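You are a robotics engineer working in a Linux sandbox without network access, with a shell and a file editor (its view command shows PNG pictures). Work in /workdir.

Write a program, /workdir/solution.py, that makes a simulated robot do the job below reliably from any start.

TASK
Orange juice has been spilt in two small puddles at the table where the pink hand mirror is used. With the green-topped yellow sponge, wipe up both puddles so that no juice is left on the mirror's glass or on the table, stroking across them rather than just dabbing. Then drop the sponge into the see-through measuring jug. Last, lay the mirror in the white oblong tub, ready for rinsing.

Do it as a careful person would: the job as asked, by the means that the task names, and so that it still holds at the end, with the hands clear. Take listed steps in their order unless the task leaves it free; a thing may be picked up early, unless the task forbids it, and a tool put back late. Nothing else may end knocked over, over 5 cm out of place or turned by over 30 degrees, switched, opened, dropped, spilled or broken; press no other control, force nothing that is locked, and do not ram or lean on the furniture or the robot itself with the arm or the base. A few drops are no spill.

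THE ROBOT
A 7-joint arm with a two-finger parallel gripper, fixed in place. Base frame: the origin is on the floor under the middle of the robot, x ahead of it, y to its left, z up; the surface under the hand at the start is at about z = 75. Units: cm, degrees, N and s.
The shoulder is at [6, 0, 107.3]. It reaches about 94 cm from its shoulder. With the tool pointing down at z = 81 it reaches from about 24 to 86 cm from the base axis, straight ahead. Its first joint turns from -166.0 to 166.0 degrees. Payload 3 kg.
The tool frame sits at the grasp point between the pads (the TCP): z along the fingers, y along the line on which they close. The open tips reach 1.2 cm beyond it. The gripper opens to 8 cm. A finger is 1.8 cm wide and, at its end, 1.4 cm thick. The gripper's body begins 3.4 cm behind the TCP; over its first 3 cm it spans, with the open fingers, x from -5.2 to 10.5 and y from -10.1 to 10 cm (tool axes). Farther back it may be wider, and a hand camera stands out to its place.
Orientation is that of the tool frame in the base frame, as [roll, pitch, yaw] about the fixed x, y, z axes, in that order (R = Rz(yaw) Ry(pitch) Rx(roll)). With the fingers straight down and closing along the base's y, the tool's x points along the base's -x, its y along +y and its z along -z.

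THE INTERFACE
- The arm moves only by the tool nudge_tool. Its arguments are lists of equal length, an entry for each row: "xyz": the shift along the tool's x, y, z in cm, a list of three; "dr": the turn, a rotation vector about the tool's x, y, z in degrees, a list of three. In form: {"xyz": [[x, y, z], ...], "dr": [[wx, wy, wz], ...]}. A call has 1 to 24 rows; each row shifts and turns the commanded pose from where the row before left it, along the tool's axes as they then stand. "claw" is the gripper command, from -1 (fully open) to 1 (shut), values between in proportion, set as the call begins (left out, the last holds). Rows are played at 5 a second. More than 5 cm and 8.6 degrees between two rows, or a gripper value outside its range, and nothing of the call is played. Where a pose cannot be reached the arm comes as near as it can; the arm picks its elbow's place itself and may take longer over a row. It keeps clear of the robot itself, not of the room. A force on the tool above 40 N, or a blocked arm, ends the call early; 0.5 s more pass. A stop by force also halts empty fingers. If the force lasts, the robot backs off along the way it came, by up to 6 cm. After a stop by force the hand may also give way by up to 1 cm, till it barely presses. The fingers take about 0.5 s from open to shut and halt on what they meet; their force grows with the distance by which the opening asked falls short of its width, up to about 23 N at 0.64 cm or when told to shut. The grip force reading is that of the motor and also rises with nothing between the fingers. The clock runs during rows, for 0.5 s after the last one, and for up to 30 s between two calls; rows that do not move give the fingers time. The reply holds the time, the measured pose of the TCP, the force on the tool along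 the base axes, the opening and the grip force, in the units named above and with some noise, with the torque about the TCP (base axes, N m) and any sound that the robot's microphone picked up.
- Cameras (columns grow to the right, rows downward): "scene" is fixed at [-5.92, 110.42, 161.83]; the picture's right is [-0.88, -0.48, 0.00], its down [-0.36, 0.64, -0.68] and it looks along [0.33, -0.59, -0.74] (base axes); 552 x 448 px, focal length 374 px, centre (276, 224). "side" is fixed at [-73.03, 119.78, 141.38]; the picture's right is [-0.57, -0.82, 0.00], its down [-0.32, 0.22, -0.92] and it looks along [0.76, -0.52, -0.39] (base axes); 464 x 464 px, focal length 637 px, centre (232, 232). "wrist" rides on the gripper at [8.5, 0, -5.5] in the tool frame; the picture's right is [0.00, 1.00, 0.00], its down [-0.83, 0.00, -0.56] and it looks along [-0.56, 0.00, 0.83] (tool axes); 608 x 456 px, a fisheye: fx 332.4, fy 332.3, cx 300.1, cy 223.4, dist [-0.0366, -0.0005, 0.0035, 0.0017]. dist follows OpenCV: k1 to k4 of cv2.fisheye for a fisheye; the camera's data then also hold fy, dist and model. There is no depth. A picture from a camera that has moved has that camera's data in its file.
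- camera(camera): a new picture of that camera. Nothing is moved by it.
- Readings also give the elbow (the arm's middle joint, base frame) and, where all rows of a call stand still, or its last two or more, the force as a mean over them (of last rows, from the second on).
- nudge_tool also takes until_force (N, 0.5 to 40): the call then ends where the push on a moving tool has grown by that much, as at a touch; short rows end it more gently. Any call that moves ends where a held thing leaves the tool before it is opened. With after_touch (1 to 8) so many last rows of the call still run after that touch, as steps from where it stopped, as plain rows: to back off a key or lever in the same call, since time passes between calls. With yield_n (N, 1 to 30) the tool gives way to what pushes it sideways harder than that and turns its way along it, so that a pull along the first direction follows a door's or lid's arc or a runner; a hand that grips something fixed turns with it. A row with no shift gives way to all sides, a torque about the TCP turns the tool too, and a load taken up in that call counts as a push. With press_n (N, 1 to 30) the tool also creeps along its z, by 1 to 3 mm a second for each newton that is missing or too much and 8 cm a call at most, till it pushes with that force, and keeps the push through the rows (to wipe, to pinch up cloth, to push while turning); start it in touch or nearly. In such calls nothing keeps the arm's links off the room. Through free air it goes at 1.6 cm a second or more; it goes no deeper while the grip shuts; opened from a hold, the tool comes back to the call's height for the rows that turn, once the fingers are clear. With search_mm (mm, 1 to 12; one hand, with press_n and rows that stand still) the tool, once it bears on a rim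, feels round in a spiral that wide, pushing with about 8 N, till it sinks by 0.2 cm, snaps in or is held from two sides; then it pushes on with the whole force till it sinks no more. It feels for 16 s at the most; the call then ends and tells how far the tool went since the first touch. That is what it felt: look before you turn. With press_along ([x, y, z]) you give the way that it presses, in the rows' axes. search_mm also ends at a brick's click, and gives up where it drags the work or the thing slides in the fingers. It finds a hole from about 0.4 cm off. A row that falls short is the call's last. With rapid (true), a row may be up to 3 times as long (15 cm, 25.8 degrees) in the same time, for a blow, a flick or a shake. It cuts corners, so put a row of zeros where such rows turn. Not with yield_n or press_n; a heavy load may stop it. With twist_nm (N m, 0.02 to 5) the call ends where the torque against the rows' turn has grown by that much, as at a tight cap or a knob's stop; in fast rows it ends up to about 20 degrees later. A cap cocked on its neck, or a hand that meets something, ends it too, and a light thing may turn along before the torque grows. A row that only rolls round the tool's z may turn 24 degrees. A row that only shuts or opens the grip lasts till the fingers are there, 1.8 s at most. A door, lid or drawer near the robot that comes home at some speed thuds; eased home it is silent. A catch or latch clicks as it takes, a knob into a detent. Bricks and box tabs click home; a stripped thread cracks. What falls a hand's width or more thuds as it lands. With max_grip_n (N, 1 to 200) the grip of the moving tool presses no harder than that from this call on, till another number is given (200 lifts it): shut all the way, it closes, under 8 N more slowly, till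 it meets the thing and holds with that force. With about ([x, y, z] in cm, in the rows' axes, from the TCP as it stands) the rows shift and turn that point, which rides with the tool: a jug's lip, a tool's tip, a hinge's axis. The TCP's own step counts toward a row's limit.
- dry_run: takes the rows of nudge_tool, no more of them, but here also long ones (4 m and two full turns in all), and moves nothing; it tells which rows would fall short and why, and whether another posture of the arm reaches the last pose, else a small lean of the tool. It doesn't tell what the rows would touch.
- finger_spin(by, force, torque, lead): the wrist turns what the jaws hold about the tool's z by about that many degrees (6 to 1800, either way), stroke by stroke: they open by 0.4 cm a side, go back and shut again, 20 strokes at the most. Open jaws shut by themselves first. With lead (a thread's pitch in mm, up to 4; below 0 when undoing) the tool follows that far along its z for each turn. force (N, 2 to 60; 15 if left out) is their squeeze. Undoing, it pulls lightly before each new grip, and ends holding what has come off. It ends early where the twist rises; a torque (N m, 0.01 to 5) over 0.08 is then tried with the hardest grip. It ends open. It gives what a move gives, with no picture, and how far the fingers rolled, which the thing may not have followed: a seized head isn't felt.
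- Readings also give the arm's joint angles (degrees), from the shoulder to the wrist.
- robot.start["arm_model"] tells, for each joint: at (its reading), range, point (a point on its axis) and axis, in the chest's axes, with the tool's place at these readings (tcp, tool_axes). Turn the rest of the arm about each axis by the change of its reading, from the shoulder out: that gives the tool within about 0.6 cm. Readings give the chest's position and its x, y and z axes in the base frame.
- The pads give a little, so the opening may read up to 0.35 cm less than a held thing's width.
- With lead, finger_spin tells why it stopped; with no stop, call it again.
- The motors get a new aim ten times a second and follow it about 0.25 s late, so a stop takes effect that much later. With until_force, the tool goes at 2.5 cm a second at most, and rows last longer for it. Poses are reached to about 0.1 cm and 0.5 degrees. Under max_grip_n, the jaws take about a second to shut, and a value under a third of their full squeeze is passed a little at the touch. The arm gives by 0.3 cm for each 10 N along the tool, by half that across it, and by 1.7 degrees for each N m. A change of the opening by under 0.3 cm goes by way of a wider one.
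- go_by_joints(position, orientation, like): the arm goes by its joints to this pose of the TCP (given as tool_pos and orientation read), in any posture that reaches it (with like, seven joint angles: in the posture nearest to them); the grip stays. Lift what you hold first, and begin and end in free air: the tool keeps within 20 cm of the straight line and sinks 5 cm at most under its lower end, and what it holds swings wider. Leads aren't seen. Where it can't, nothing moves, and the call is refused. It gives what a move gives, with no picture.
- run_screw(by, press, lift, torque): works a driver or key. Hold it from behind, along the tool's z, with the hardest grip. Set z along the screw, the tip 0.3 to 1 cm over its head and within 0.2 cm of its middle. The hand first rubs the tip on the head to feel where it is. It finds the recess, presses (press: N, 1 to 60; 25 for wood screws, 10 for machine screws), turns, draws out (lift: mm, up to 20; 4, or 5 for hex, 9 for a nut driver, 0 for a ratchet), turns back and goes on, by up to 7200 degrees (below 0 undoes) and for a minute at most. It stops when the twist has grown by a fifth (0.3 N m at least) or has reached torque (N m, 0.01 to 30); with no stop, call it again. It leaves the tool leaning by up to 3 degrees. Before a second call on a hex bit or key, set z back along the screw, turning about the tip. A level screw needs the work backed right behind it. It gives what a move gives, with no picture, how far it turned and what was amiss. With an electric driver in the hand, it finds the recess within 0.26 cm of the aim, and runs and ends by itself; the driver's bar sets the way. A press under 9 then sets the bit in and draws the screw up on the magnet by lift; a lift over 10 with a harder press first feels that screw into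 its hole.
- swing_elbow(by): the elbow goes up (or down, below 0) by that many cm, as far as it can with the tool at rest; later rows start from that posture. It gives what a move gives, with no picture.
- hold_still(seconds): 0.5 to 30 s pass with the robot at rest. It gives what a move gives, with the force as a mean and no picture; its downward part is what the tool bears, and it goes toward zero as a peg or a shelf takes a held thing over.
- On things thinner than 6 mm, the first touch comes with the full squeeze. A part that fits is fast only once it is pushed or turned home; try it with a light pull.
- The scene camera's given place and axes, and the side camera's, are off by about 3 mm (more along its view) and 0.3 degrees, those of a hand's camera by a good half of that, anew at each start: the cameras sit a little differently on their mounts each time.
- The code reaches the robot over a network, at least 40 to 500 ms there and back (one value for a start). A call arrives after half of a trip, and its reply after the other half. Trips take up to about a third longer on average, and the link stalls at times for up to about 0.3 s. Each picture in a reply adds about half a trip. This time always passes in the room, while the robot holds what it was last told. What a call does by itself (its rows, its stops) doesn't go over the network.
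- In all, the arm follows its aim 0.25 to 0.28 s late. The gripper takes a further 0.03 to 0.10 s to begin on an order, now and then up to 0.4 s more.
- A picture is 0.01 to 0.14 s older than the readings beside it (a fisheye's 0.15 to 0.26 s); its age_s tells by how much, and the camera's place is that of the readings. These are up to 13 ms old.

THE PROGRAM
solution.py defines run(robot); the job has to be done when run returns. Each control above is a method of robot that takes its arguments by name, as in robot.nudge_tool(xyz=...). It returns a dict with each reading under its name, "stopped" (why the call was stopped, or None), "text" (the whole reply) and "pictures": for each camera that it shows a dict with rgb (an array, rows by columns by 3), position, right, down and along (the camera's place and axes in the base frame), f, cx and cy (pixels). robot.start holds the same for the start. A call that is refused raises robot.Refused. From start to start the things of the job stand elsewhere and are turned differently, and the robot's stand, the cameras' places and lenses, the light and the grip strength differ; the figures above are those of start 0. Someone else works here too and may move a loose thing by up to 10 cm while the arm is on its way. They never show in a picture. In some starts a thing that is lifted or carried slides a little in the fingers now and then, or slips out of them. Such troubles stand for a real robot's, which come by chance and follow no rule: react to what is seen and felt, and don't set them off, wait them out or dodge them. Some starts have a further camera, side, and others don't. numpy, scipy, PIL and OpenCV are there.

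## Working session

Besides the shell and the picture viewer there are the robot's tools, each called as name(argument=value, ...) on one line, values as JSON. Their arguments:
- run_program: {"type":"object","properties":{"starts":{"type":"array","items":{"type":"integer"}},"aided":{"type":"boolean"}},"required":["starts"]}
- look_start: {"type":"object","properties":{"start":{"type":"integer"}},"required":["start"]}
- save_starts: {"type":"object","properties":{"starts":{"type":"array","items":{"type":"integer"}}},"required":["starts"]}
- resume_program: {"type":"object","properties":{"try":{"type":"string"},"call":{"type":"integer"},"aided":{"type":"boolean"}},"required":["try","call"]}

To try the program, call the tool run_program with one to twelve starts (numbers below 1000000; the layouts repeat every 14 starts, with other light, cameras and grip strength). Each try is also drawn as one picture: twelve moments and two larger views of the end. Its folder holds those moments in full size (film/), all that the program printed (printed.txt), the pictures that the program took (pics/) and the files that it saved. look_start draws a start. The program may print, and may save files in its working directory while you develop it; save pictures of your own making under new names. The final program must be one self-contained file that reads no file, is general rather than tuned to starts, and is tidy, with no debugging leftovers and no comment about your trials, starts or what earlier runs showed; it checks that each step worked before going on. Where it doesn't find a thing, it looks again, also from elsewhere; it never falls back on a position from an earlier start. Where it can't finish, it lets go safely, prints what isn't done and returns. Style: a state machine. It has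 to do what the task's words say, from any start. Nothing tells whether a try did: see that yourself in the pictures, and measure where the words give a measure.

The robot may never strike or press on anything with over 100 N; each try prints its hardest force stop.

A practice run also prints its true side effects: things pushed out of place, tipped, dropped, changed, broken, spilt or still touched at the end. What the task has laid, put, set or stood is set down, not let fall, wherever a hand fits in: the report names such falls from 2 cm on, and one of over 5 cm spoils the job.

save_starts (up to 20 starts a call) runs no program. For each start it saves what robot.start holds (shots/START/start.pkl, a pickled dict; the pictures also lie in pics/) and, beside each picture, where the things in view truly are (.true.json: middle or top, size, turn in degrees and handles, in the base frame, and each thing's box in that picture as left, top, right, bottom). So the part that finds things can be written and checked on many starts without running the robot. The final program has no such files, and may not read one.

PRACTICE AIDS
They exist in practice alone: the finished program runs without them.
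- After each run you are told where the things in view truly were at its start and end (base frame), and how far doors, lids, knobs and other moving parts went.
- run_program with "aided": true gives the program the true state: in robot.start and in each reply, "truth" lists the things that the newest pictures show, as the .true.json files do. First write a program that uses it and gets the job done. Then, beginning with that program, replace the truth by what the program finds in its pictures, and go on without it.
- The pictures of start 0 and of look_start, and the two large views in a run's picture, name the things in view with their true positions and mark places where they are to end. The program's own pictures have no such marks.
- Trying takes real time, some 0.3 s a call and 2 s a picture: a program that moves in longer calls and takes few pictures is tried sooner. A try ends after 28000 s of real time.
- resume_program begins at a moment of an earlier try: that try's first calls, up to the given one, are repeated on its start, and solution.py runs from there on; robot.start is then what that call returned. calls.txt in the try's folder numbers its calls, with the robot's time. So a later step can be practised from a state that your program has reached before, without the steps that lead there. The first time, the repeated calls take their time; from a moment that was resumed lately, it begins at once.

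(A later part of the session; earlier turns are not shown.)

View /workdir/tmp/a.png

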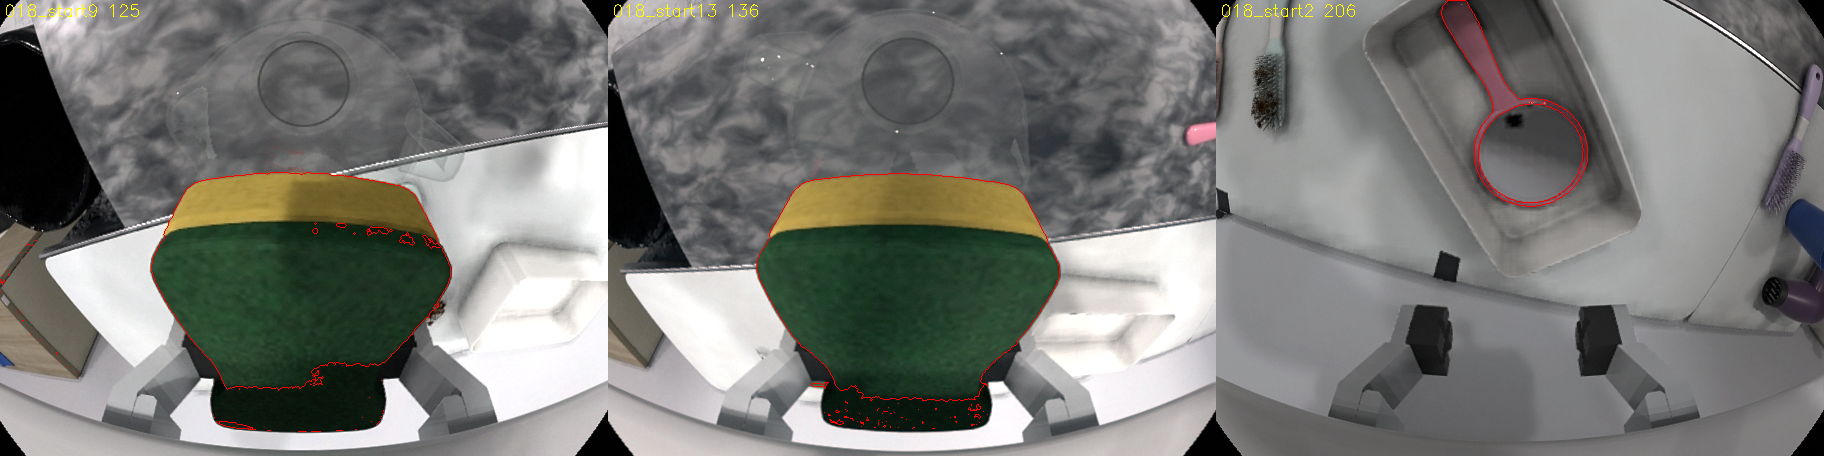

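```bash
cd /workdir; wc -l dev/p*.py; cat dev/p1_geometry.py
```

```text
  235 dev/p1_geometry.py
  385 dev/p2_vision.py
  127 dev/p3_arm.py
  198 dev/p4_plan.py
  369 dev/p5_job.py
 1314 total
"""Wipe up two juice puddles, drop the sponge into the jug and lay the mirror in the tub.

Units are cm, degrees and N, in the robot's base frame. The file has four parts: shapes and
geometry, finding things in pictures, moving the arm, and the job's state machine.
"""
from collections import Counter
from dataclasses import dataclass, replace
from enum import Enum
from functools import partial
from itertools import product

import cv2
import numpy as np
from scipy.ndimage import binary_fill_holes, map_coordinates
from scipy.optimize import minimize
from scipy.spatial import KDTree
from scipy.spatial.transform import Rotation

# ----------------------------------------------------------------------------- shapes and geometry

TABLE = 75.0
SHOULDER = np.array([6.0, 0.0, 107.3])
WRIST_BEHIND, WRIST_ASIDE, MAX_STRETCH = 21.0, 8.8, 71.2
HAND_CAMERA = np.array([8.5, 0.0, -5.5])        # in the tool frame
FINGER_TIP = 1.2                                # how far the tips reach beyond the TCP

SPONGE = (9.5, 6.5, 3.3)
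SPONGE_BITE = 1.1                               # how far below the sponge's top the TCP grips it
MIRROR_LENGTH, MIRROR_THICK = 23.5, 1.2
HEAD_RADIUS, HEAD_AT = 5.75, 6.0                # the head's middle lies HEAD_AT from the mirror's
GLASS_RADIUS = 5.3
HANDLE_PROFILE = ((-11.4, -10.3, -8.0, -5.0, -2.5, -0.5), (0.8, 1.35, 1.3, 1.1, 0.92, 1.1))
HANDLE_GRIP = -7.6                              # where the fingers take it, from its middle
PIVOT = (0.0, 0.0, 0.65)                        # the point of the tool frame that it hangs from
JUG_RING_RADIUS, JUG_RING_Z = 3.95, TABLE + 0.5  # the dark ring round the jug's floor
JUG_RADIUS, JUG_HANDLE_REACH, JUG_RIM = 6.0, 10.0, TABLE + 14.5
TUB_HALF, TUB_CORNER = np.array([13.35, 7.35]), 2.0
TUB_FLOOR, TUB_RIM = TABLE + 0.3, TABLE + 7.5


def unit(angle):
    return np.array([np.cos(np.radians(angle)), np.sin(np.radians(angle))])


def wrap(angle, period=360.0):
    return (angle + period / 2) % period - period / 2


def bearing(vector):
    return np.degrees(np.arctan2(vector[1], vector[0]))


def azimuth(point):
    """Direction of a point as seen from the arm's first joint."""
    return bearing(np.asarray(point[:2]) - SHOULDER[:2])


def radius(point):
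    return np.linalg.norm(np.asarray(point[:2]) - SHOULDER[:2])


def polar(distance, angle):
    return SHOULDER[:2] + distance * unit(angle)


def at_height(xy, z):
    xy = np.asarray(xy, float)[..., :2]
    return np.concatenate([xy, np.full(xy.shape[:-1] + (1,), float(z))], -1)


@dataclass
class Spot:
    """Where a thing lies on the table: its middle, and the direction of its long axis."""
    xy: np.ndarray
    yaw: float = 0.0
    size: tuple = ()

    @property
    def axes(self):
        return np.array([unit(self.yaw), unit(self.yaw + 90)])

    def to_base(self, local):
        return self.xy + np.asarray(local, float) @ self.axes

    def to_local(self, points):
        return (np.asarray(points)[..., :2] - self.xy) @ self.axes.T


@dataclass
class Pose:
    """A pose of the TCP. The hand camera trails `heading`; `lean` swings the fingers from
    straight down toward the heading, and `roll` swings them to its left."""
    xyz: np.ndarray
    heading: float
    lean: float = 0.0
    roll: float = 0.0

    @property
    def matrix(self):
        angles = [self.heading, 180 - self.lean, -self.roll]
        return Rotation.from_euler("ZYX", angles, degrees=True).as_matrix()

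    def to_base(self, local):
        return self.xyz + np.asarray(local, float) @ self.matrix.T

    def to_local(self, points):
        return (np.asarray(points, float) - self.xyz) @ self.matrix

    def at(self, xy=None, z=None):
        xy = self.xyz if xy is None else xy
        return replace(self, xyz=at_height(xy, self.xyz[2] if z is None else z))

    def placing(self, local, target):
        """The pose shifted so that a point of the tool frame comes to `target`."""
        return replace(self, xyz=np.asarray(target, float) - self.matrix @ np.asarray(local, float))

    def backed(self, distance):
        return replace(self, xyz=self.to_base([0, 0, -distance]))

    @property
    def stretch(self):
        """How far the wrist is from the shoulder."""
        wrist = self.to_local(SHOULDER) + [0, 0, WRIST_BEHIND]
        return np.hypot(wrist[2], np.linalg.norm(wrist[:2]) - WRIST_ASIDE)

    def drawn_in(self):
        """The pose moved toward the robot by as much as the reach needs."""
        pose = self
        while pose.stretch > MAX_STRETCH and radius(pose.xyz) > 40:
            pose = pose.at(polar(radius(pose.xyz) - 0.5, azimuth(pose.xyz)))
        return pose

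    def tilted_out(self):
        """The pose with the fingers swung away from the robot by as much as the reach needs."""
        outward = unit(azimuth(self.xyz) - self.heading)
        for tilt in range(45):
            pose = replace(self, lean=self.lean + tilt * outward[0], roll=self.roll + tilt * outward[1])
            if pose.stretch <= MAX_STRETCH:
                break
        return pose

    @staticmethod
    def from_matrix(xyz, matrix):
        level = matrix @ np.diag([-1.0, 1.0, -1.0])
        heading, pitch, roll = Rotation.from_matrix(level).as_euler("ZYX", degrees=True)
        return Pose(np.array(xyz, float), heading, -pitch, roll)


def hand_boxes(opening):
    """The hand as boxes (lower corner, upper corner) in the tool frame."""
    boxes = [((-2.3, -10.1, -6.0), (2.3, 10.1, -3.4)),      # body, lower and upper part
             ((-3.1, -10.1, -15.0), (3.1, 10.1, -6.0)),
             ((-5.3, -2.5, -8.2), (-3.0, 2.5, -4.4))]       # box opposite the camera
    for side in (-1, 1):
        tip = sorted(side * (opening / 2 + d) for d in (0.0, 1.4))
        root = sorted(side * (opening / 2 + d) for d in (0.6, 2.7))
        boxes += [((-0.9, tip[0], -1.0), (0.9, tip[1], FINGER_TIP)),
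                  ((-1.1, root[0], -3.4), (1.1, root[1], -1.0))]
    return boxes


CAMERA_BOX = ((7.3, -1.5, -8.5), (11.0, 1.5, -4.7))


def box_points(boxes, spacing=1.5):
    grids = [np.meshgrid(*(np.linspace(a, b, int(np.ceil((b - a) / spacing)) + 1)
                           for a, b in zip(*box))) for box in boxes]
    return np.vstack([np.stack(grid, -1).reshape(-1, 3) for grid in grids])


def held_sponge_parts(size, along=0.0, down=0.0, pitch=0.0):
    """Points on the held sponge, in the tool frame, after it has slid and tipped by that much."""
    half = np.array(size) / 2
    points = box_points([(-half, half)], 2.5) + [0, 0, half[2] - SPONGE_BITE]
    return [Rotation.from_euler("y", pitch, degrees=True).apply(points) + [along, 0, down]]


def held_mirror_parts(grip, droop, off=0.0, skew=0.0):
    """Points on the held mirror's head and handle, in the tool frame. The fingers hold it `grip`
    from its middle, and it droops by that angle from the tool's -x toward its z."""
    along, width = HANDLE_PROFILE
    outlines = ([HEAD_AT, 0] + HEAD_RADIUS * circle(24),
                np.transpose([along + along, width + tuple(-w for w in width)]))
    turn = Rotation.from_euler("YZ", [180 + droop, skew], degrees=True)
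    return [turn.apply(np.vstack([at_height(outline - [grip, 0], off + z) for z in (-0.45, 0.45)]))
            + PIVOT for outline in outlines]


def rounded_box_distance(local, half, corner):
    """Signed distance of plane points from a rectangle with rounded corners."""
    out = np.abs(local) - (np.asarray(half) - corner)
    return np.linalg.norm(np.maximum(out, 0), axis=-1) + np.minimum(out.max(-1), 0) - corner


def mirror_distance(local):
    """Signed distance of plane points from the mirror's outline."""
    head = np.linalg.norm(local - [HEAD_AT, 0], axis=-1) - HEAD_RADIUS
    return np.minimum(head, rounded_box_distance(local, (MIRROR_LENGTH / 2, 1.35), 1.35))


def prism_distance(sideways, above):
    """Signed distance from an upright prism, given the distances from its outline and top."""
    outside = np.hypot(np.maximum(sideways, 0), np.maximum(above, 0))
    return outside + np.minimum(np.maximum(sideways, above), 0)


def circle(count):
    return unit(np.arange(count) * 360.0 / count).T


def tub_outline():
    """Points along the tub's rim in its own frame, and their outward normals."""
    points, normals = [], []
    for axis in (0, 1):
        reach = TUB_HALF[1 - axis] - TUB_CORNER
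        for side in (-1, 1):
            normal = np.eye(2)[axis] * side
            for along in np.linspace(-reach, reach, int(5 * reach)):
                points.append(normal * TUB_HALF + np.eye(2)[1 - axis] * along)
                normals.append(normal)
    for normal in unit(np.add.outer([0, 90, 180, 270], [15, 30, 45, 60, 75]).ravel()).T:
        points.append(np.sign(normal) * (TUB_HALF - TUB_CORNER) + TUB_CORNER * normal)
        normals.append(normal)
    return np.array(points), np.array(normals)


def mirror_outline():
    """Points along the mirror's outline in its own frame, and their outward normals."""
    normals = [n for n in circle(72) if n[0] > -0.93]
    points = [np.array([HEAD_AT, 0]) + HEAD_RADIUS * n for n in normals]
    for along in np.arange(-10.3, -0.5, 0.4):
        for side in (-1, 1):
            points.append([along, side * np.interp(along, *HANDLE_PROFILE)])
            normals.append([0, side])
    return np.array(points), np.array(normals, float)
```

```bash
cd /workdir; cat dev/p2_vision.py
```

```text
# ----------------------------------------------------------------------------- finding things

# Hue, its tolerance and the least saturation. The sponge's hues run from yellow to green.
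SPONGE_COLOUR = (98, 58, 0.25)
PINK, JUICE = (345, 13, 0.19), (27, 7, 0.33)
RIM_CAP = 0.05      # an edge counts up to this contrast, so that bold edges don't prevail


class View:
    """One picture, white-balanced, with its camera's geometry. For the hand camera, `tool` is the
    tool's pose and `in_front` are the boxes in its frame that hide the scene."""

    def __init__(self, picture, tool=None, in_front=()):
        self.position = np.array(picture["position"], float)
        self.axes = np.array([picture[name] for name in ("right", "down", "along")], float)
        self.focal = np.array([picture["f"], picture.get("fy", picture["f"])])
        self.centre = np.array([picture["cx"], picture["cy"]])
        self.fisheye = picture["dist"] if picture.get("model") == "fisheye" else None
        rgb = picture["rgb"].astype(np.float32)
        grey = rgb.mean(2)
        lit = (grey > 20) & (rgb.max(2) < 245)
        self.rgb = rgb / np.median(rgb[lit] / grey[lit][:, None], axis=0)
        self.log_grey = np.log(grey + 8)
        self.white_level = np.percentile(self.log_grey[lit], 90)
        self.hsv = cv2.cvtColor(cv2.GaussianBlur(self.rgb, (0, 0), 0.6) / 255, cv2.COLOR_RGB2HSV)
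        self.usable = np.ones(grey.shape, np.float32)
        if tool is not None:
            self.usable = self._unhidden(tool, in_front)

    def _distortion(self, theta):
        return 1 + sum(k * theta ** (2 * n + 2) for n, k in enumerate(self.fisheye))

    def _unhidden(self, tool, boxes, shrink=4):
        """Which pixels of the fisheye picture look past the hand and the lens's dark corners."""
        rows, columns = self.log_grey.shape
        pixels = np.dstack(np.meshgrid(np.arange(0, columns, shrink), np.arange(0, rows, shrink)))
        flat = (pixels + (shrink - 1) / 2 - self.centre) / self.focal
        bent = np.linalg.norm(flat, axis=2, keepdims=True) + 1e-9
        theta = bent / self._distortion(bent / self._distortion(bent))
        rays = np.dstack([flat / bent * np.sin(theta), np.cos(theta)]) @ self.axes @ tool.matrix
        hidden = bent[..., 0] > 1.05
        for box in boxes:
            ends = (np.array(box) - tool.to_local(self.position))[:, None, None] / (rays + 1e-9)
            hidden |= np.maximum(ends.min(0).max(-1), 0) < ends.max(0).min(-1)
        hidden = cv2.dilate(hidden.astype(np.float32), np.ones((5, 5)))
        return 1 - cv2.resize(hidden, (columns, rows))

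    def project(self, points):
        local = (np.asarray(points, float) - self.position) @ self.axes.T
        if self.fisheye is None:
            scale = 1 / np.maximum(local[..., 2:], 1e-3)
        else:
            off_axis = np.linalg.norm(local[..., :2], axis=-1, keepdims=True) + 1e-9
            theta = np.arctan2(off_axis, local[..., 2:])
            scale = theta * self._distortion(theta) / off_axis
        return self.centre + self.focal * scale * local[..., :2]

    def sample(self, image, points):
        """The image's values at base-frame points, and whether each point is in sight."""
        pixels = self.project(points)
        if pixels.ndim == 3:
            pixels = pixels.astype(np.float32)
            return (cv2.remap(image, pixels, None, cv2.INTER_LINEAR, None, cv2.BORDER_REPLICATE),
                    cv2.remap(self.usable, pixels, None, cv2.INTER_LINEAR) > 0.99)
        where = pixels.T[::-1]
        return (map_coordinates(image, where, order=1, mode="nearest"),
                map_coordinates(self.usable, where, order=1) > 0.99)

    def blank_out(self, pixels):
        self.usable *= 1 - cv2.dilate(np.float32(pixels), np.ones((13, 13)))

    def mask(self, colour):
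        hue, saturation, value = cv2.split(self.hsv)
        middle, tolerance, least = colour
        found = (np.abs(wrap(hue - middle)) < tolerance) & (saturation > least) & (value > 0.06)
        return found.astype(np.float32)


class Patch:
    """A square of the table as a raster, whose columns run along x and whose rows along y."""

    def __init__(self, centre, half, cell):
        steps = np.arange(-half, half + cell / 2, cell)
        self.cell = cell
        self.xy = np.dstack(np.meshgrid(steps, steps)) + np.asarray(centre[:2], float)

    def plan(self, view, image, z):
        return view.sample(image, at_height(self.xy, z))

    def share(self, views, colour, z):
        """For each cell, the share of those views that see it which show the colour."""
        plans = [self.plan(view, view.mask(colour), z) for view in views]
        return (sum(mask * seen for mask, seen in plans)
                / np.maximum(sum(seen * 1.0 for _, seen in plans), 1))

    def blobs(self, mask, least_area, join=0.0):
        """The cells' places for each connected part of the mask, the largest part first."""
        size = 2 * int(join / self.cell / 2) + 1
        grown = cv2.dilate(mask.astype(np.uint8), np.ones((size, size)))
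        count, labels = cv2.connectedComponents(grown)
        areas = np.bincount(labels[mask], minlength=count) * self.cell ** 2
        return [self.xy[mask & (labels == n)] for n in np.argsort(-areas) if areas[n] >= least_area]

    def peak(self, score):
        return self.xy[np.unravel_index(np.argmax(score), score.shape)].copy()


def climb(score, start, steps):
    """The local maximum of `score` near `start`, and its value."""
    start = np.array(start, float)
    simplex = np.vstack([start, start + np.diag(steps)])
    best = minimize(lambda x: -score(x), start, method="Nelder-Mead",
                    options={"initial_simplex": simplex, "xatol": 0.02, "fatol": 1.0})
    return best.x, -best.fun


def outline_contrast(view, mask, points, normals, reach):
    """For each outline point in sight: the mask just inside it, less the mask just outside."""
    inside, seen_inside = view.sample(mask, points - reach * normals)
    outside, seen_outside = view.sample(mask, points + reach * normals)
    return (inside - outside)[seen_inside & seen_outside]


def soft_mask(view, colour):
    return cv2.GaussianBlur(view.mask(colour), (0, 0), 1.5)


def sponge_silhouette(view, spot):
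    """The outline of a box on the table, cast onto the table from the camera."""
    corners = spot.to_base(np.array([[1, 1], [1, -1], [-1, -1], [-1, 1]])
                           * (np.array(spot.size[:2]) / 2 - 0.05))
    eye = view.position
    stretch = [(eye[2] - TABLE) / (eye[2] - TABLE - z) for z in (0.15, spot.size[2] - 0.15)]
    cast = np.vstack([eye[:2] + (corners - eye[:2]) * s for s in stretch])
    hull = cv2.convexHull(cast.astype(np.float32))[:, 0].astype(float)
    edges = np.roll(hull, -1, axis=0) - hull
    ends = np.cumsum(np.linalg.norm(edges, axis=1))
    along = (np.arange(64) + 0.5) / 64 * ends[-1]
    edge = np.searchsorted(ends, along)
    tangents = edges[edge] / np.linalg.norm(edges[edge], axis=1, keepdims=True)
    points = hull[edge] + edges[edge] - tangents * (ends[edge] - along)[:, None]
    return at_height(points, TABLE), at_height(tangents[:, ::-1] * [1, -1], 0)


def find_sponge(views, centre, half):
    """The sponge, lying on any of its faces, as a Spot whose size ends with its height."""
    patch = Patch(centre, half, 0.3)
    masks = [soft_mask(view, SPONGE_COLOUR) for view in views]

    def fit(pose, size, reach):
        spot = Spot(pose[:2], pose[2], size)
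        contrast = np.concatenate([
            outline_contrast(view, mask, *sponge_silhouette(view, spot), reach)
            for view, mask in zip(views, masks)])
        return contrast.sum() / max(len(contrast), 48)

    length, width, thick = SPONGE
    best, best_fit = None, 0.4
    for blob in patch.blobs(patch.share(views, SPONGE_COLOUR, TABLE + 2) > 0.5, 12)[:3]:
        if len(blob) * patch.cell ** 2 > 160:
            continue
        for size in (SPONGE, (length, thick, width), (width, thick, length)):
            starts = [np.append(blob.mean(0), yaw) for yaw in range(0, 180, 15)]
            pose = max(starts, key=lambda p: fit(p, size, 1.0))
            for reach in (1.0, 0.3):
                pose, quality = climb(lambda p: fit(p, size, reach), pose, (reach, reach, 6))
            if quality > best_fit:
                best, best_fit = Spot(pose[:2], pose[2], size), quality
    return best


def find_mirror(views, centre, half, z=TABLE + 0.8):
    """The mirror lying flat, as a Spot whose yaw points from the handle to the head."""
    patch = Patch(centre, half, 0.25)
    pink = patch.share(views, PINK, z).astype(np.float32)
    offsets = np.linalg.norm(Patch((0, 0), 7.5, patch.cell).xy, axis=2)
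    frame, beyond = np.abs(offsets - HEAD_RADIUS + 0.3) < 0.3, np.abs(offsets - 6.9) < 0.4
    heads = cv2.filter2D(pink, -1, frame / frame.sum() - beyond / beyond.sum())
    head = patch.peak(heads)
    masks = [soft_mask(view, PINK) for view in views]
    points, normals = mirror_outline()

    def fit(pose, reach):
        spot = Spot(pose[:2] - HEAD_AT * unit(pose[2]), pose[2])
        outline = at_height(spot.to_base(points), z), at_height(normals @ spot.axes, 0)
        contrast = np.concatenate([outline_contrast(view, mask, *outline, reach)
                                   for view, mask in zip(views, masks)])
        return contrast.sum() / max(len(contrast), 0.7 * len(points))

    pose = max((np.append(head, yaw) for yaw in range(0, 360, 4)), key=lambda p: fit(p, 0.6))
    pose, quality = climb(lambda p: fit(p, 0.3), pose, (0.3, 0.3, 2))
    return Spot(pose[:2] - HEAD_AT * unit(pose[2]), pose[2]) if quality > 0.3 else None


def head_of(mirror):
    return mirror.to_base([HEAD_AT, 0])


def find_puddle(views, centre, half, mirror):
    """The puddle on the table, as a Spot whose size is its radius."""
    if mirror is None:
        return None
    patch = Patch(centre, half, 0.25)
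    juice = patch.share(views, JUICE, TABLE) > 0.5
    juice &= np.linalg.norm(patch.xy - head_of(mirror), axis=2) > HEAD_RADIUS
    for blob in patch.blobs(juice, 6):
        middle, extent = cv2.minEnclosingCircle(blob.astype(np.float32))
        if extent < 6 and len(blob) * patch.cell ** 2 > 0.4 * np.pi * extent ** 2:
            return Spot(np.array(middle), size=(extent,))
    return None


def find_traces(view, centre, reach, z):
    """The places within `reach` that show drops or a film of juice, as an array of points."""
    patch = Patch(centre, reach + 1, 0.08)
    rgb, seen = patch.plan(view, view.rgb, z)
    sponge = cv2.morphologyEx(patch.plan(view, view.mask(SPONGE_COLOUR), z)[0], cv2.MORPH_OPEN,
                              np.ones((5, 5)))
    seen &= cv2.dilate(sponge, np.ones((25, 25))) < 0.5
    seen &= np.linalg.norm(patch.xy - centre, axis=2) < reach
    tinged = np.zeros_like(seen)
    for blur, least in ((1.2, 0.07), (5, 0.036)):
        red, green, blue = cv2.split(cv2.GaussianBlur(rgb, (0, 0), blur))
        tinged |= (green - blue > least * (green + 15)) & (red - green > 0.6 * (green - blue))
    return patch.xy[tinged & seen]


def silhouette(view, parts):
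    """The pixels that convex parts (arrays of base-frame points) cover."""
    drawn = np.zeros(view.usable.shape, np.uint8)
    for part in parts:
        corners = np.round(np.clip(view.project(part), -2000, 2000) * 16).astype(np.int32)
        cv2.fillConvexPoly(drawn, cv2.convexHull(corners), 1, shift=4)
    return drawn > 0


def fit_held(view, tool, colour, parts_for, guesses, steps):
    """The arguments of `parts_for` that best explain this colour in the fingers, and how well."""
    in_sight = view.usable > 0.99
    mask = binary_fill_holes(view.mask(colour) > 0) & in_sight

    def overlap(guess):
        drawn = silhouette(view, [tool.to_base(part) for part in parts_for(*guess)]) & in_sight
        return np.count_nonzero(drawn & mask) / max(np.count_nonzero(drawn | mask), 1)

    return climb(overlap, max(guesses, key=overlap), steps)


def find_held_sponge(view, tool, size):
    """How far the sponge has slid along and down and tipped in the fingers, or None."""
    rounded = np.subtract(size, (0.5, 0.3, 0.0))
    seat, quality = fit_held(view, tool, SPONGE_COLOUR, partial(held_sponge_parts, rounded),
                             [(0, 0, 0)], (0.8, 0.4, 6))
    return tuple(seat) if quality > 0.6 else None


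def find_held_mirror(view, tool):
    """Where the fingers hold the mirror, from its middle, and by how much it droops, or None."""
    guesses = [(HANDLE_GRIP, droop, 0, 0) for droop in range(20, 110, 4)]
    seat, quality = fit_held(view, tool, PINK, held_mirror_parts, guesses, (0.7, 3, 0.3, 2))
    return tuple(seat[:2]) if quality > 0.6 else None


def ring_score(view, patch):
    """For each cell, how fully a thin dark ring like that of the jug's floor surrounds it."""
    plan, seen = patch.plan(view, view.log_grey, JUG_RING_Z)
    plan = cv2.GaussianBlur(plan, (0, 0), 0.6)

    def shifted(image, by):
        move = np.float32([[1, 0, -by[0] / patch.cell], [0, 1, -by[1] / patch.cell]])
        return cv2.warpAffine(image, move, image.shape[::-1], borderMode=cv2.BORDER_REPLICATE)

    lines = []
    for across in circle(24)[:12] * 0.3:
        before, after = shifted(plan, -across), shifted(plan, across)
        darker = (before + after) / 2 - plan - 0.2 * np.abs(after - before)
        lines.append(seen * np.clip(darker / 0.025, -0.6, 1))
    return sum(shifted(lines[(n + 1) // 2 % 12], JUG_RING_RADIUS * normal)
               for n, normal in enumerate(circle(48))) / 48


def find_jug(views, centre, half):
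    """The see-through jug, by the ring round its floor, in the view that shows it best."""
    patch = Patch(centre, half + JUG_RING_RADIUS + 1, 0.15)
    score = np.max([ring_score(view, patch) for view in views], axis=0)
    return Spot(patch.peak(cv2.GaussianBlur(score, (0, 0), 0.6))) if score.max() > 0.6 else None


def sharp_part(view):
    """The picture's log brightness without its soft shades and shadows."""
    return cv2.GaussianBlur(view.log_grey, (0, 0), 0.7) - cv2.GaussianBlur(view.log_grey, (0, 0), 2)


def scan_for_tub(views, centre, half):
    """The poses at which a white rectangle of the tub's size has the clearest four sides."""
    patch = Patch(centre, half + 16, 0.3)
    size = patch.xy.shape[:2]
    plans = []
    for view in views:
        plan, seen = patch.plan(view, sharp_part(view), TUB_RIM)
        slope = [cv2.Sobel(plan, cv2.CV_32F, dx, 1 - dx, ksize=1) for dx in (1, 0)]
        dark = patch.plan(view, view.log_grey, TUB_RIM)[0] < view.white_level - 0.5
        plans.append((slope, seen.astype(np.float32), dark))
    count = sum(seen for _, seen, _ in plans)
    hidden, count = np.float32(count == 0), np.maximum(count, 1)
    unlike_tub = sum(seen * dark for _, seen, dark in plans) / count + 0.4 * hidden
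    edges = {yaw: sum(seen * np.minimum(np.abs(gx * np.float32(unit(yaw)[0])
                                               + gy * np.float32(unit(yaw)[1])), RIM_CAP)
                      for (gx, gy), seen, _ in plans) / count for yaw in range(0, 180, 3)}
    long, short = np.round(TUB_HALF / patch.cell).astype(int)
    best = []
    for yaw in edges:
        turn = cv2.getRotationMatrix2D(((size[1] - 1) / 2, (size[0] - 1) / 2), yaw, 1)
        across = cv2.warpAffine(edges[(yaw + 90) % 180] - edges[yaw], turn, size)
        unknown = cv2.warpAffine(hidden, turn, size) * RIM_CAP / 6
        sides = cv2.blur(unknown + across, (2 * long - 10, 3))
        ends = cv2.blur(unknown - across, (3, 2 * short - 10))
        four = [np.roll(sides, short, 0), np.roll(sides, -short, 0),
                np.roll(ends, long, 1), np.roll(ends, -long, 1)]
        inside = cv2.warpAffine(unlike_tub, turn, size, borderValue=1)
        white = cv2.blur(inside, (2 * long, 2 * short)) < 0.25
        score = np.float32(np.prod(np.maximum(four, RIM_CAP / 20), axis=0) ** 0.25 * white)
        peaks = (score == cv2.dilate(score, np.ones((7, 7)))) & (score > 0.7 * score.max())
        middles = Spot(np.array(centre[:2]), yaw).to_base(patch.xy[peaks] - centre[:2])
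        best += [(value, (*middle, yaw)) for value, middle in zip(score[peaks], middles)]
    return [pose for _, pose in sorted(best, reverse=True)[:10]]


def find_tub(views, centre, half, expected=None):
    """The white tub, by the outline of its rim. An expected Spot is tried as well."""
    points, normals = tub_outline()
    side = np.round(bearing(normals.T) / 90 + 0.01).astype(int) % 4
    images = [sharp_part(view) for view in views]
    steps = np.linspace(-0.35, 0.35, 5)[:, None, None]

    def rim_edges(pose, clutter_weight):
        """For each point of the rim: how clear an edge runs through it, and if it is in sight."""
        spot = Spot(pose[:2], pose[2])
        rim, across = at_height(spot.to_base(points), TUB_RIM), at_height(normals @ spot.axes, 0)
        crosses = np.array([rim + steps * across, rim + steps * across[:, [1, 0, 2]] * [1, -1, 0]])
        total, count = np.zeros(len(points)), np.zeros(len(points))
        for view, image in zip(views, images):
            values, seen = view.sample(image, crosses.reshape(10, -1, 3))
            edge, clutter = np.minimum(np.ptp(values.reshape(2, 5, -1), axis=1) / 0.08, 1)
            total += seen.all(0) * (edge - clutter_weight * clutter)
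            count += seen.all(0)
        return total / np.maximum(count, 1), count > 0

    def refine(start, clutter_weight):
        def fit(pose):
            edge, seen = rim_edges(pose, clutter_weight)
            return edge.sum() / max(seen.sum(), 0.7 * len(points))
        return climb(fit, start, (0.3, 0.3, 1.5))[0]

    def quality(pose):
        """High only where each of the four sides is either clear or hidden."""
        edge, seen = (np.bincount(side, values) for values in rim_edges(pose, 1))
        return np.prod(np.maximum((edge + 2) / (seen + 8), 0.02)) ** 0.25

    starts = scan_for_tub(views, centre, half)
    starts += [(*expected.xy, expected.yaw)] if expected else []
    best = max((refine(start, 1) for start in starts), key=quality, default=None)
    if best is None or quality(best) < 0.3:
        return None
    x, y, yaw = refine(best, 0)
    return Spot(np.array([x, y]), yaw)


def sponge_in_jug(view, jug):
    """Whether, seen from above, the sponge shows within the jug's mouth and nowhere round it."""
    patch = Patch(jug.xy, 14, 0.3)
    sponge = patch.share([view], SPONGE_COLOUR, TABLE + 7) > 0.5
    inside = np.linalg.norm(patch.xy - jug.xy, axis=2) < JUG_RADIUS + 0.5
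    areas = [np.count_nonzero(sponge & part) * patch.cell ** 2 for part in (inside, ~inside)]
    return areas[0] > 10 and areas[0] > 3 * areas[1]


def mirror_in_tub(view, tub):
    mirror = find_mirror([view], tub.xy, 16, TUB_FLOOR + 0.8)
    if mirror is None:
        return False
    ends = tub.to_local(mirror.to_base([[-MIRROR_LENGTH / 2, 0], [MIRROR_LENGTH / 2, 0]]))
    return rounded_box_distance(ends, TUB_HALF, TUB_CORNER).max() < 0.5
```

```bash
cd /workdir; cat dev/p3_arm.py dev/p4_plan.py
```

```text
# ----------------------------------------------------------------------------- moving the arm

OPEN = 8.0
ROWS_PER_CALL, LONGEST_STEP, WIDEST_TURN = 24, 4.5, 8.0
WRIST_RANGE = (-209.0, 119.0)       # of the last joint, which is about azimuth less heading


class Setback(Exception):
    """A step didn't work out and may be tried again."""


def claw_for(opening):
    return 1 - 2 * opening / OPEN


def gap(first, second):
    """How far two poses are apart, with 5 degrees of heading counting as a cm."""
    return np.linalg.norm(first.xyz - second.xyz) + abs(wrap(first.heading - second.heading)) / 5


def blend(first, second, share):
    return Pose(*(getattr(first, name) * (1 - share) + getattr(second, name) * share
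                  for name in ("xyz", "heading", "lean", "roll")))


def swing(first, second):
    """Poses from one to the other, on a curve round the arm's first joint."""
    start, turn = azimuth(first.xyz), wrap(azimuth(second.xyz) - azimuth(first.xyz))
    count = int(max(abs(turn) / 20, abs(second.lean - first.lean) / 10,
                    abs(second.heading - first.heading) / 45)) + 1
    distances = np.linspace(radius(first.xyz), radius(second.xyz), count + 1)
    return [blend(first, second, n / count).at(polar(distances[n], start + turn * n / count))
            for n in range(1, count + 1)]


def subdivide(poses, step, turn):
    """The poses after the first one, with as many in between as the step and turn ask for."""
    fine = []
    for first, second in zip(poses, poses[1:]):
        angles = [getattr(second, a) - getattr(first, a) for a in ("heading", "lean", "roll")]
        count = np.ceil(max(np.linalg.norm(second.xyz - first.xyz) / step,
                            np.abs(angles).sum() / turn) - 0.01)
        fine += [blend(first, second, (n + 1) / count) for n in range(int(count))]
    return fine


def rows_along(poses):
    pairs = list(zip(poses, poses[1:]))
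    return {"xyz": [a.to_local(b.xyz).tolist() for a, b in pairs],
            "dr": [Rotation.from_matrix(a.matrix.T @ b.matrix).as_rotvec(degrees=True).tolist()
                   for a, b in pairs]}


def headings_like(heading, place):
    """The ways of winding the wrist to this heading at that place, the least wound first."""
    low, high = WRIST_RANGE
    wind = wrap(azimuth(place) - heading - (low + high) / 2) + (low + high) / 2
    winds = [wind] + [w for w in (wind - 360, wind + 360) if low - 45 < w < high + 45]
    return [azimuth(place) - w for w in winds]


class Arm:
    """The robot's controls in terms of Poses. Headings count whole turns, as the wrist does.
    `check_hold` is called after each move, and raises a Setback if a held thing is gone."""

    def __init__(self, robot, check_hold):
        self.robot, self.check_hold = robot, check_hold
        self.reading = robot.start
        self.heading = azimuth(robot.start["tool_pos"]) - robot.start["joint angles"][6]

    @property
    def pose(self):
        matrix = Rotation.from_euler("xyz", self.reading["orientation"], degrees=True).as_matrix()
        pose = Pose.from_matrix(self.reading["tool_pos"], matrix)
        return replace(pose, heading=self.heading + wrap(pose.heading - self.heading))

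    @property
    def opening(self):
        return self.reading["gripper_width"]

    def way_through(self, poses, step, turn=WIDEST_TURN):
        return [self.pose] + subdivide([self.pose] + list(poses), step, turn)

    def reaches(self, poses):
        way = self.way_through(poses, 40, 90)
        if len(way) > ROWS_PER_CALL + 1:
            way = [way[n] for n in np.linspace(0, len(way) - 1, ROWS_PER_CALL + 1).astype(int)]
        try:
            return len(way) < 2 or "would fall short" not in self.robot.dry_run(**rows_along(way))
        except self.robot.Refused:
            return False

    def move(self, poses, step=LONGEST_STEP, **options):
        """Go through the poses; with `until_force`, only as far as the first touch."""
        way = self.way_through(poses, step)
        while len(way) > 1:
            part = way[:ROWS_PER_CALL + 1]
            self.reading = self.robot.nudge_tool(**rows_along(part), **options)
            here, stopped = self.pose, self.reading["stopped"]
            reached = int(np.argmin([gap(pose, here) for pose in part]))
            self.heading = part[reached].heading
            self.check_hold()
            if stopped and "left the tool" in stopped:      # it has only shifted in the fingers
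                way = self.way_through(way[reached + 1:] or way[-1:], step)
            elif stopped and "until_force" in options:
                return
            elif stopped or gap(part[-1], here) > 2.5:
                raise Setback(f"the arm didn't get there ({stopped or 'out of reach'})")
            else:
                way = way[ROWS_PER_CALL:]

    def stand(self, rows, **options):
        still = [[0, 0, 0]] * rows
        self.reading = self.robot.nudge_tool(xyz=still, dr=still, **options)
        self.check_hold()

    def set_opening(self, opening):
        self.stand(4, claw=claw_for(opening))

    def look(self):
        """A picture from the hand camera, once the arm is at rest."""
        self.reading = self.robot.hold_still(seconds=0.5)
        self.check_hold()
        picture = self.robot.camera(camera="wrist")["pictures"]["wrist"]
        return View(picture, self.pose, hand_boxes(self.opening))


# ----------------------------------------------------------------------------- planning

HANDLE_OPENING, RELEASE_OPENING = 5.6, 4.2
CARRY_HEIGHT = TUB_RIM + MIRROR_LENGTH / 2 - HANDLE_GRIP + 3    # of the TCP, with the mirror
NO_LOAD = np.empty((0, 3))


def hand_points(opening, spacing=1.5):
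    return box_points(hand_boxes(opening) + [CAMERA_BOX], spacing)


def raising_arc(grip):
    """Poses that raise the mirror's handle while its head's tip stays put, and then lift it."""
    length = MIRROR_LENGTH / 2 - HANDLE_GRIP
    arc = [grip.at(grip.xyz[:2] + length * (1 - cos) * unit(grip.heading), grip.xyz[2] + length * sin)
           for cos, sin in map(unit, (15, 30, 45))]
    return arc + [arc[-1].at(z=grip.xyz[2] + length + 2)]


def laying_way(tub, skew, grip, hang):
    """Poses that bring the mirror, hanging at the slope `hang`, down into the tub. The hand first
    goes back round the head's tip, which so cannot jam on the floor, and then slides it forward."""
    length, hand = MIRROR_LENGTH / 2 - grip, hand_points(RELEASE_OPENING, 0.8)
    landing, home = -1.8, MIRROR_LENGTH / 2 + 0.3

    def resting(tip, slope, lift=0):
        """The pose for the mirror at that slope with its tip there, tilted as the reach needs."""
        along = tip - length * unit(slope)[0]
        outward = unit(azimuth(tub.to_base([along, 0])) - tub.yaw - skew)
        for tilt in range(40):
            pose = Pose(np.zeros(3), tub.yaw + skew, *(tilt * outward))
            head, hanging = (pose.to_base(held_mirror_parts(grip, angle + pose.lean)[0])
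                             for angle in (slope, min(slope, hang)))
            aside = hanging.mean(0)[:2] @ tub.axes[1]
            pose = pose.at(tub.to_base([along, -aside]), TUB_FLOOR - head[:, 2].min() + lift)
            if pose.stretch <= MAX_STRETCH:
                break
        return pose

    def clears_rim(slope):
        points = resting(home, slope).to_base(hand)
        wall = np.abs(rounded_box_distance(tub.to_local(points), TUB_HALF, TUB_CORNER))
        return points[wall < 0.7, 2].min(initial=np.inf) > TUB_RIM + 0.25

    last = next(filter(clears_rim, np.arange(6, 21, 0.5)), 21)
    return ([resting(landing, 85, lift=9.5)] + [resting(landing, s) for s in range(85, 44, -10)]
            + [resting(landing + 6, 35)] + [resting(home, s) for s in (25, last + 2, last)])


class Planner:
    """What is known of the table and of the held thing, and the poses that follow from it."""

    def __init__(self, arm):
        self.arm = arm
        self.at = {}            # the Spot at which each thing was last seen
        self.load = NO_LOAD     # points on the held thing, in the tool frame

    def body(self):
        return np.vstack([hand_points(self.arm.opening), self.load])

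    def clearances(self, points):
        """How far the points keep from the tub and jug, and from where the jug's handle may be."""
        hard = soft = np.inf
        if "tub" in self.at:
            local = self.at["tub"].to_local(points)
            sideways = rounded_box_distance(local, TUB_HALF + 0.15, TUB_CORNER)
            hard = prism_distance(sideways, points[:, 2] - TUB_RIM).min()
        if "jug" in self.at:
            sideways = np.linalg.norm(self.at["jug"].to_local(points), axis=1)
            hard = min(hard, prism_distance(sideways - JUG_RADIUS, points[:, 2] - JUG_RIM).min())
            soft = prism_distance(sideways - JUG_HANDLE_REACH, points[:, 2] - JUG_RIM).min()
        return hard, soft

    def crowding(self, points, margin):
        """A cost for coming near the tub or the jug, endless for touching them."""
        hard, soft = self.clearances(points)
        if hard < 0:
            return np.inf
        return 10 * max(0, margin - hard) + 0.3 * max(0, 3 - hard) + max(0, margin - soft)

    def route(self, goal):
        """Poses that lead to the goal, as low as the things on the table allow."""
        here, body = self.arm.pose, self.body()
        for height in np.arange(min(here.xyz[2], goal.xyz[2], 116), 118, 2.0):
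            start, end = (pose.at(z=max(pose.xyz[2], height)) for pose in (here, goal))
            way = [pose.drawn_in() for pose in [start] + swing(start, end)]
            points = np.vstack([pose.to_base(body) for pose in way[:1] + subdivide(way, 4, 15)])
            if min(self.clearances(points)) > 2 and points[:, 2].min() > TABLE + 5:
                break
        return way + [goal]

    def cheapest(self, options, what):
        """Of (cost, poses) options, the poses of the cheapest one that the arm can go through."""
        for cost, poses in sorted(options, key=lambda option: option[0])[:40]:
            if cost < np.inf and self.arm.reaches(self.route(poses[0]) + poses[1:]):
                return poses
        raise Setback(f"the hand can't get {what}")

    def viewpoint(self, target, back, left, height, lean=-5, turn=0):
        """A pose with the hand camera there, or as near as the arm reaches."""
        heading = azimuth(target) + turn
        camera = at_height(Spot(np.asarray(target), heading).to_base([-back, left]), height)
        pose = Pose(None, heading, lean).placing(HAND_CAMERA, camera).drawn_in()
        return self.cheapest([(abs(out - 1), [pose.at(pose.xyz[:2] + out * unit(azimuth(pose.xyz)))])
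                              for out in (0, 5, -5, 10, -10, 15)], "a view")[0]

    def sponge_grip(self):
        """A pose for gripping the sponge: a square one at its middle if the hand has room."""
        sponge, hand, options = self.at["sponge"], hand_points(OPEN), []
        headings = [h for yaw in (0, 180) for h in headings_like(sponge.yaw + yaw, sponge.xy)]
        for heading, roll, rise, shift in product(headings, (0, -6, 6, -12, 12, -18, 18),
                                                  (0, 0.3, 0.6, 0.9), (0, -2, 2)):
            middle = sponge.xy + shift * unit(heading)
            grip = Pose(None, heading, 0, roll).placing(
                [0, 0, 0.7], at_height(middle, TABLE + sponge.size[2] - SPONGE_BITE - 0.7 + rise))
            grip = grip.tilted_out()
            points = grip.to_base(hand)
            if points[:, 2].min() > TABLE + 0.15:
                cost = (self.crowding(points, 0.8) + abs(roll) / 3 + 3 * rise + abs(shift)
                        + abs(azimuth(sponge.xy) - heading + 45) / 150)
                options.append((cost, [grip.backed(10), grip]))
        return self.cheapest(options, "at the sponge")[-1]

    def resting_place(self, near):
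        """A pose that sets the held sponge on the table, where the hand has room round it."""
        hand, options = hand_points(OPEN), []
        for distance, way, wind in product((0, 3, 6, 9), circle(12), range(-90, 90, 30)):
            xy = near + distance * way
            pose = Pose(at_height(xy, TABLE + self.load[:, 2].max()), azimuth(xy) - wind)
            room = min(mirror_distance(self.at["mirror"].to_local(xy)),
                       np.linalg.norm(xy - self.at["puddle"].xy) - 4)
            cost = (self.crowding(pose.to_base(hand), 2.5) + 5 * max(0, 7 - room) + distance / 4
                    + abs(pose.heading - self.arm.pose.heading) / 200)
            options.append((cost, [pose.backed(6), pose]))
        return self.cheapest(options, "the sponge down")[-1]

    def stroke_ends(self, centre, level, reach):
        """The ends of a broadside stroke over this place that keeps clear of the other things."""
        body = np.vstack([self.body() + [lane, 0, 0] for lane in (-1.2, 1.2)])
        middle = at_height(centre, level + self.load[:, 2].max())

        def rated(heading, left):
            pose = Pose(middle, heading).at(centre + left * unit(heading + 90))
            points = pose.to_base(body)
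            low = points[points[:, 2] < TABLE + MIRROR_THICK - 0.1]
            nearest = mirror_distance(self.at["mirror"].to_local(low)).min(initial=np.inf)
            return self.crowding(points, 1.5) + 5 * max(0, 1 - nearest) - abs(left), pose

        options = []
        for wind in range(-190, 101, 10):
            heading = azimuth(centre) - wind
            (first_cost, first), (last_cost, last) = (
                min((rated(heading, side * (reach - less)) for less in range(4)),
                    key=lambda entry: entry[0]) for side in (-1, 1))
            cost = first_cost + last_cost + rated(heading, 0)[0] + abs(wind) / 150
            options.append((cost, [first.backed(3), first, last]))
        return self.cheapest(options, "at the juice")[1:]

    def over_jug(self, heading, lean):
        """The pose that holds the sponge just in the jug's mouth, with the hand above the rim."""
        pose = Pose(None, heading, lean).placing(self.load.mean(0), at_height(self.at["jug"].xy, 0))
        rise = max(JUG_RIM + 1.2 - pose.to_base(hand_points(OPEN))[:, 2].min(),
                   JUG_RIM - 1.5 - pose.to_base(self.load)[:, 2].min())
        return pose.at(z=pose.xyz[2] + rise)

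    def above_jug(self):
        """A pose that holds the sponge on end a little above the jug."""
        on_end, options = self.at["sponge"].size[2] == SPONGE[0], []
        for wind, lean in product(range(-150, 121, 30), (0,) if on_end else (-75, -60)):
            pose = self.over_jug(azimuth(self.at["jug"].xy) - wind, lean)
            cost = abs(abs(wind) - 90) + abs(wind - 90) / 10 + 10 * lean
            options.append((cost, [pose.at(z=pose.xyz[2] + 5), pose]))
        return self.cheapest(options, "over the jug")[0]

    def mirror_grip(self):
        mirror = self.at["mirror"]
        pivot = at_height(mirror.to_base([HANDLE_GRIP, 0]), TABLE + MIRROR_THICK / 2)
        grips = [Pose(None, heading).placing(PIVOT, pivot)
                 for heading in headings_like(mirror.yaw, pivot)]
        return self.cheapest([(rank, [grip.backed(10), grip] + raising_arc(grip))
                              for rank, grip in enumerate(grips)], "at the mirror")[1]

    def tub_outward(self):
        """The tub, with its yaw pointing away from the robot."""
        tub = self.at["tub"]
        return replace(tub, yaw=azimuth(tub.xy) + wrap(tub.yaw - azimuth(tub.xy), 180))

    def above_tub(self):
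        """A pose from which the hand camera sees the tub's rim round the hanging mirror."""
        tub = self.tub_outward()
        return Pose(at_height(tub.to_base([-5, 0]), CARRY_HEIGHT), tub.yaw, -3).drawn_in()

    def laying(self, grip, hang):
        ways = {skew: laying_way(self.tub_outward(), skew, grip, hang) for skew in (0, -5, 5)}
        return self.cheapest([(way[-1].xyz[2] + (abs(skew) + abs(way[-1].roll)) / 15, way)
                              for skew, way in ways.items()], "into the tub")
```

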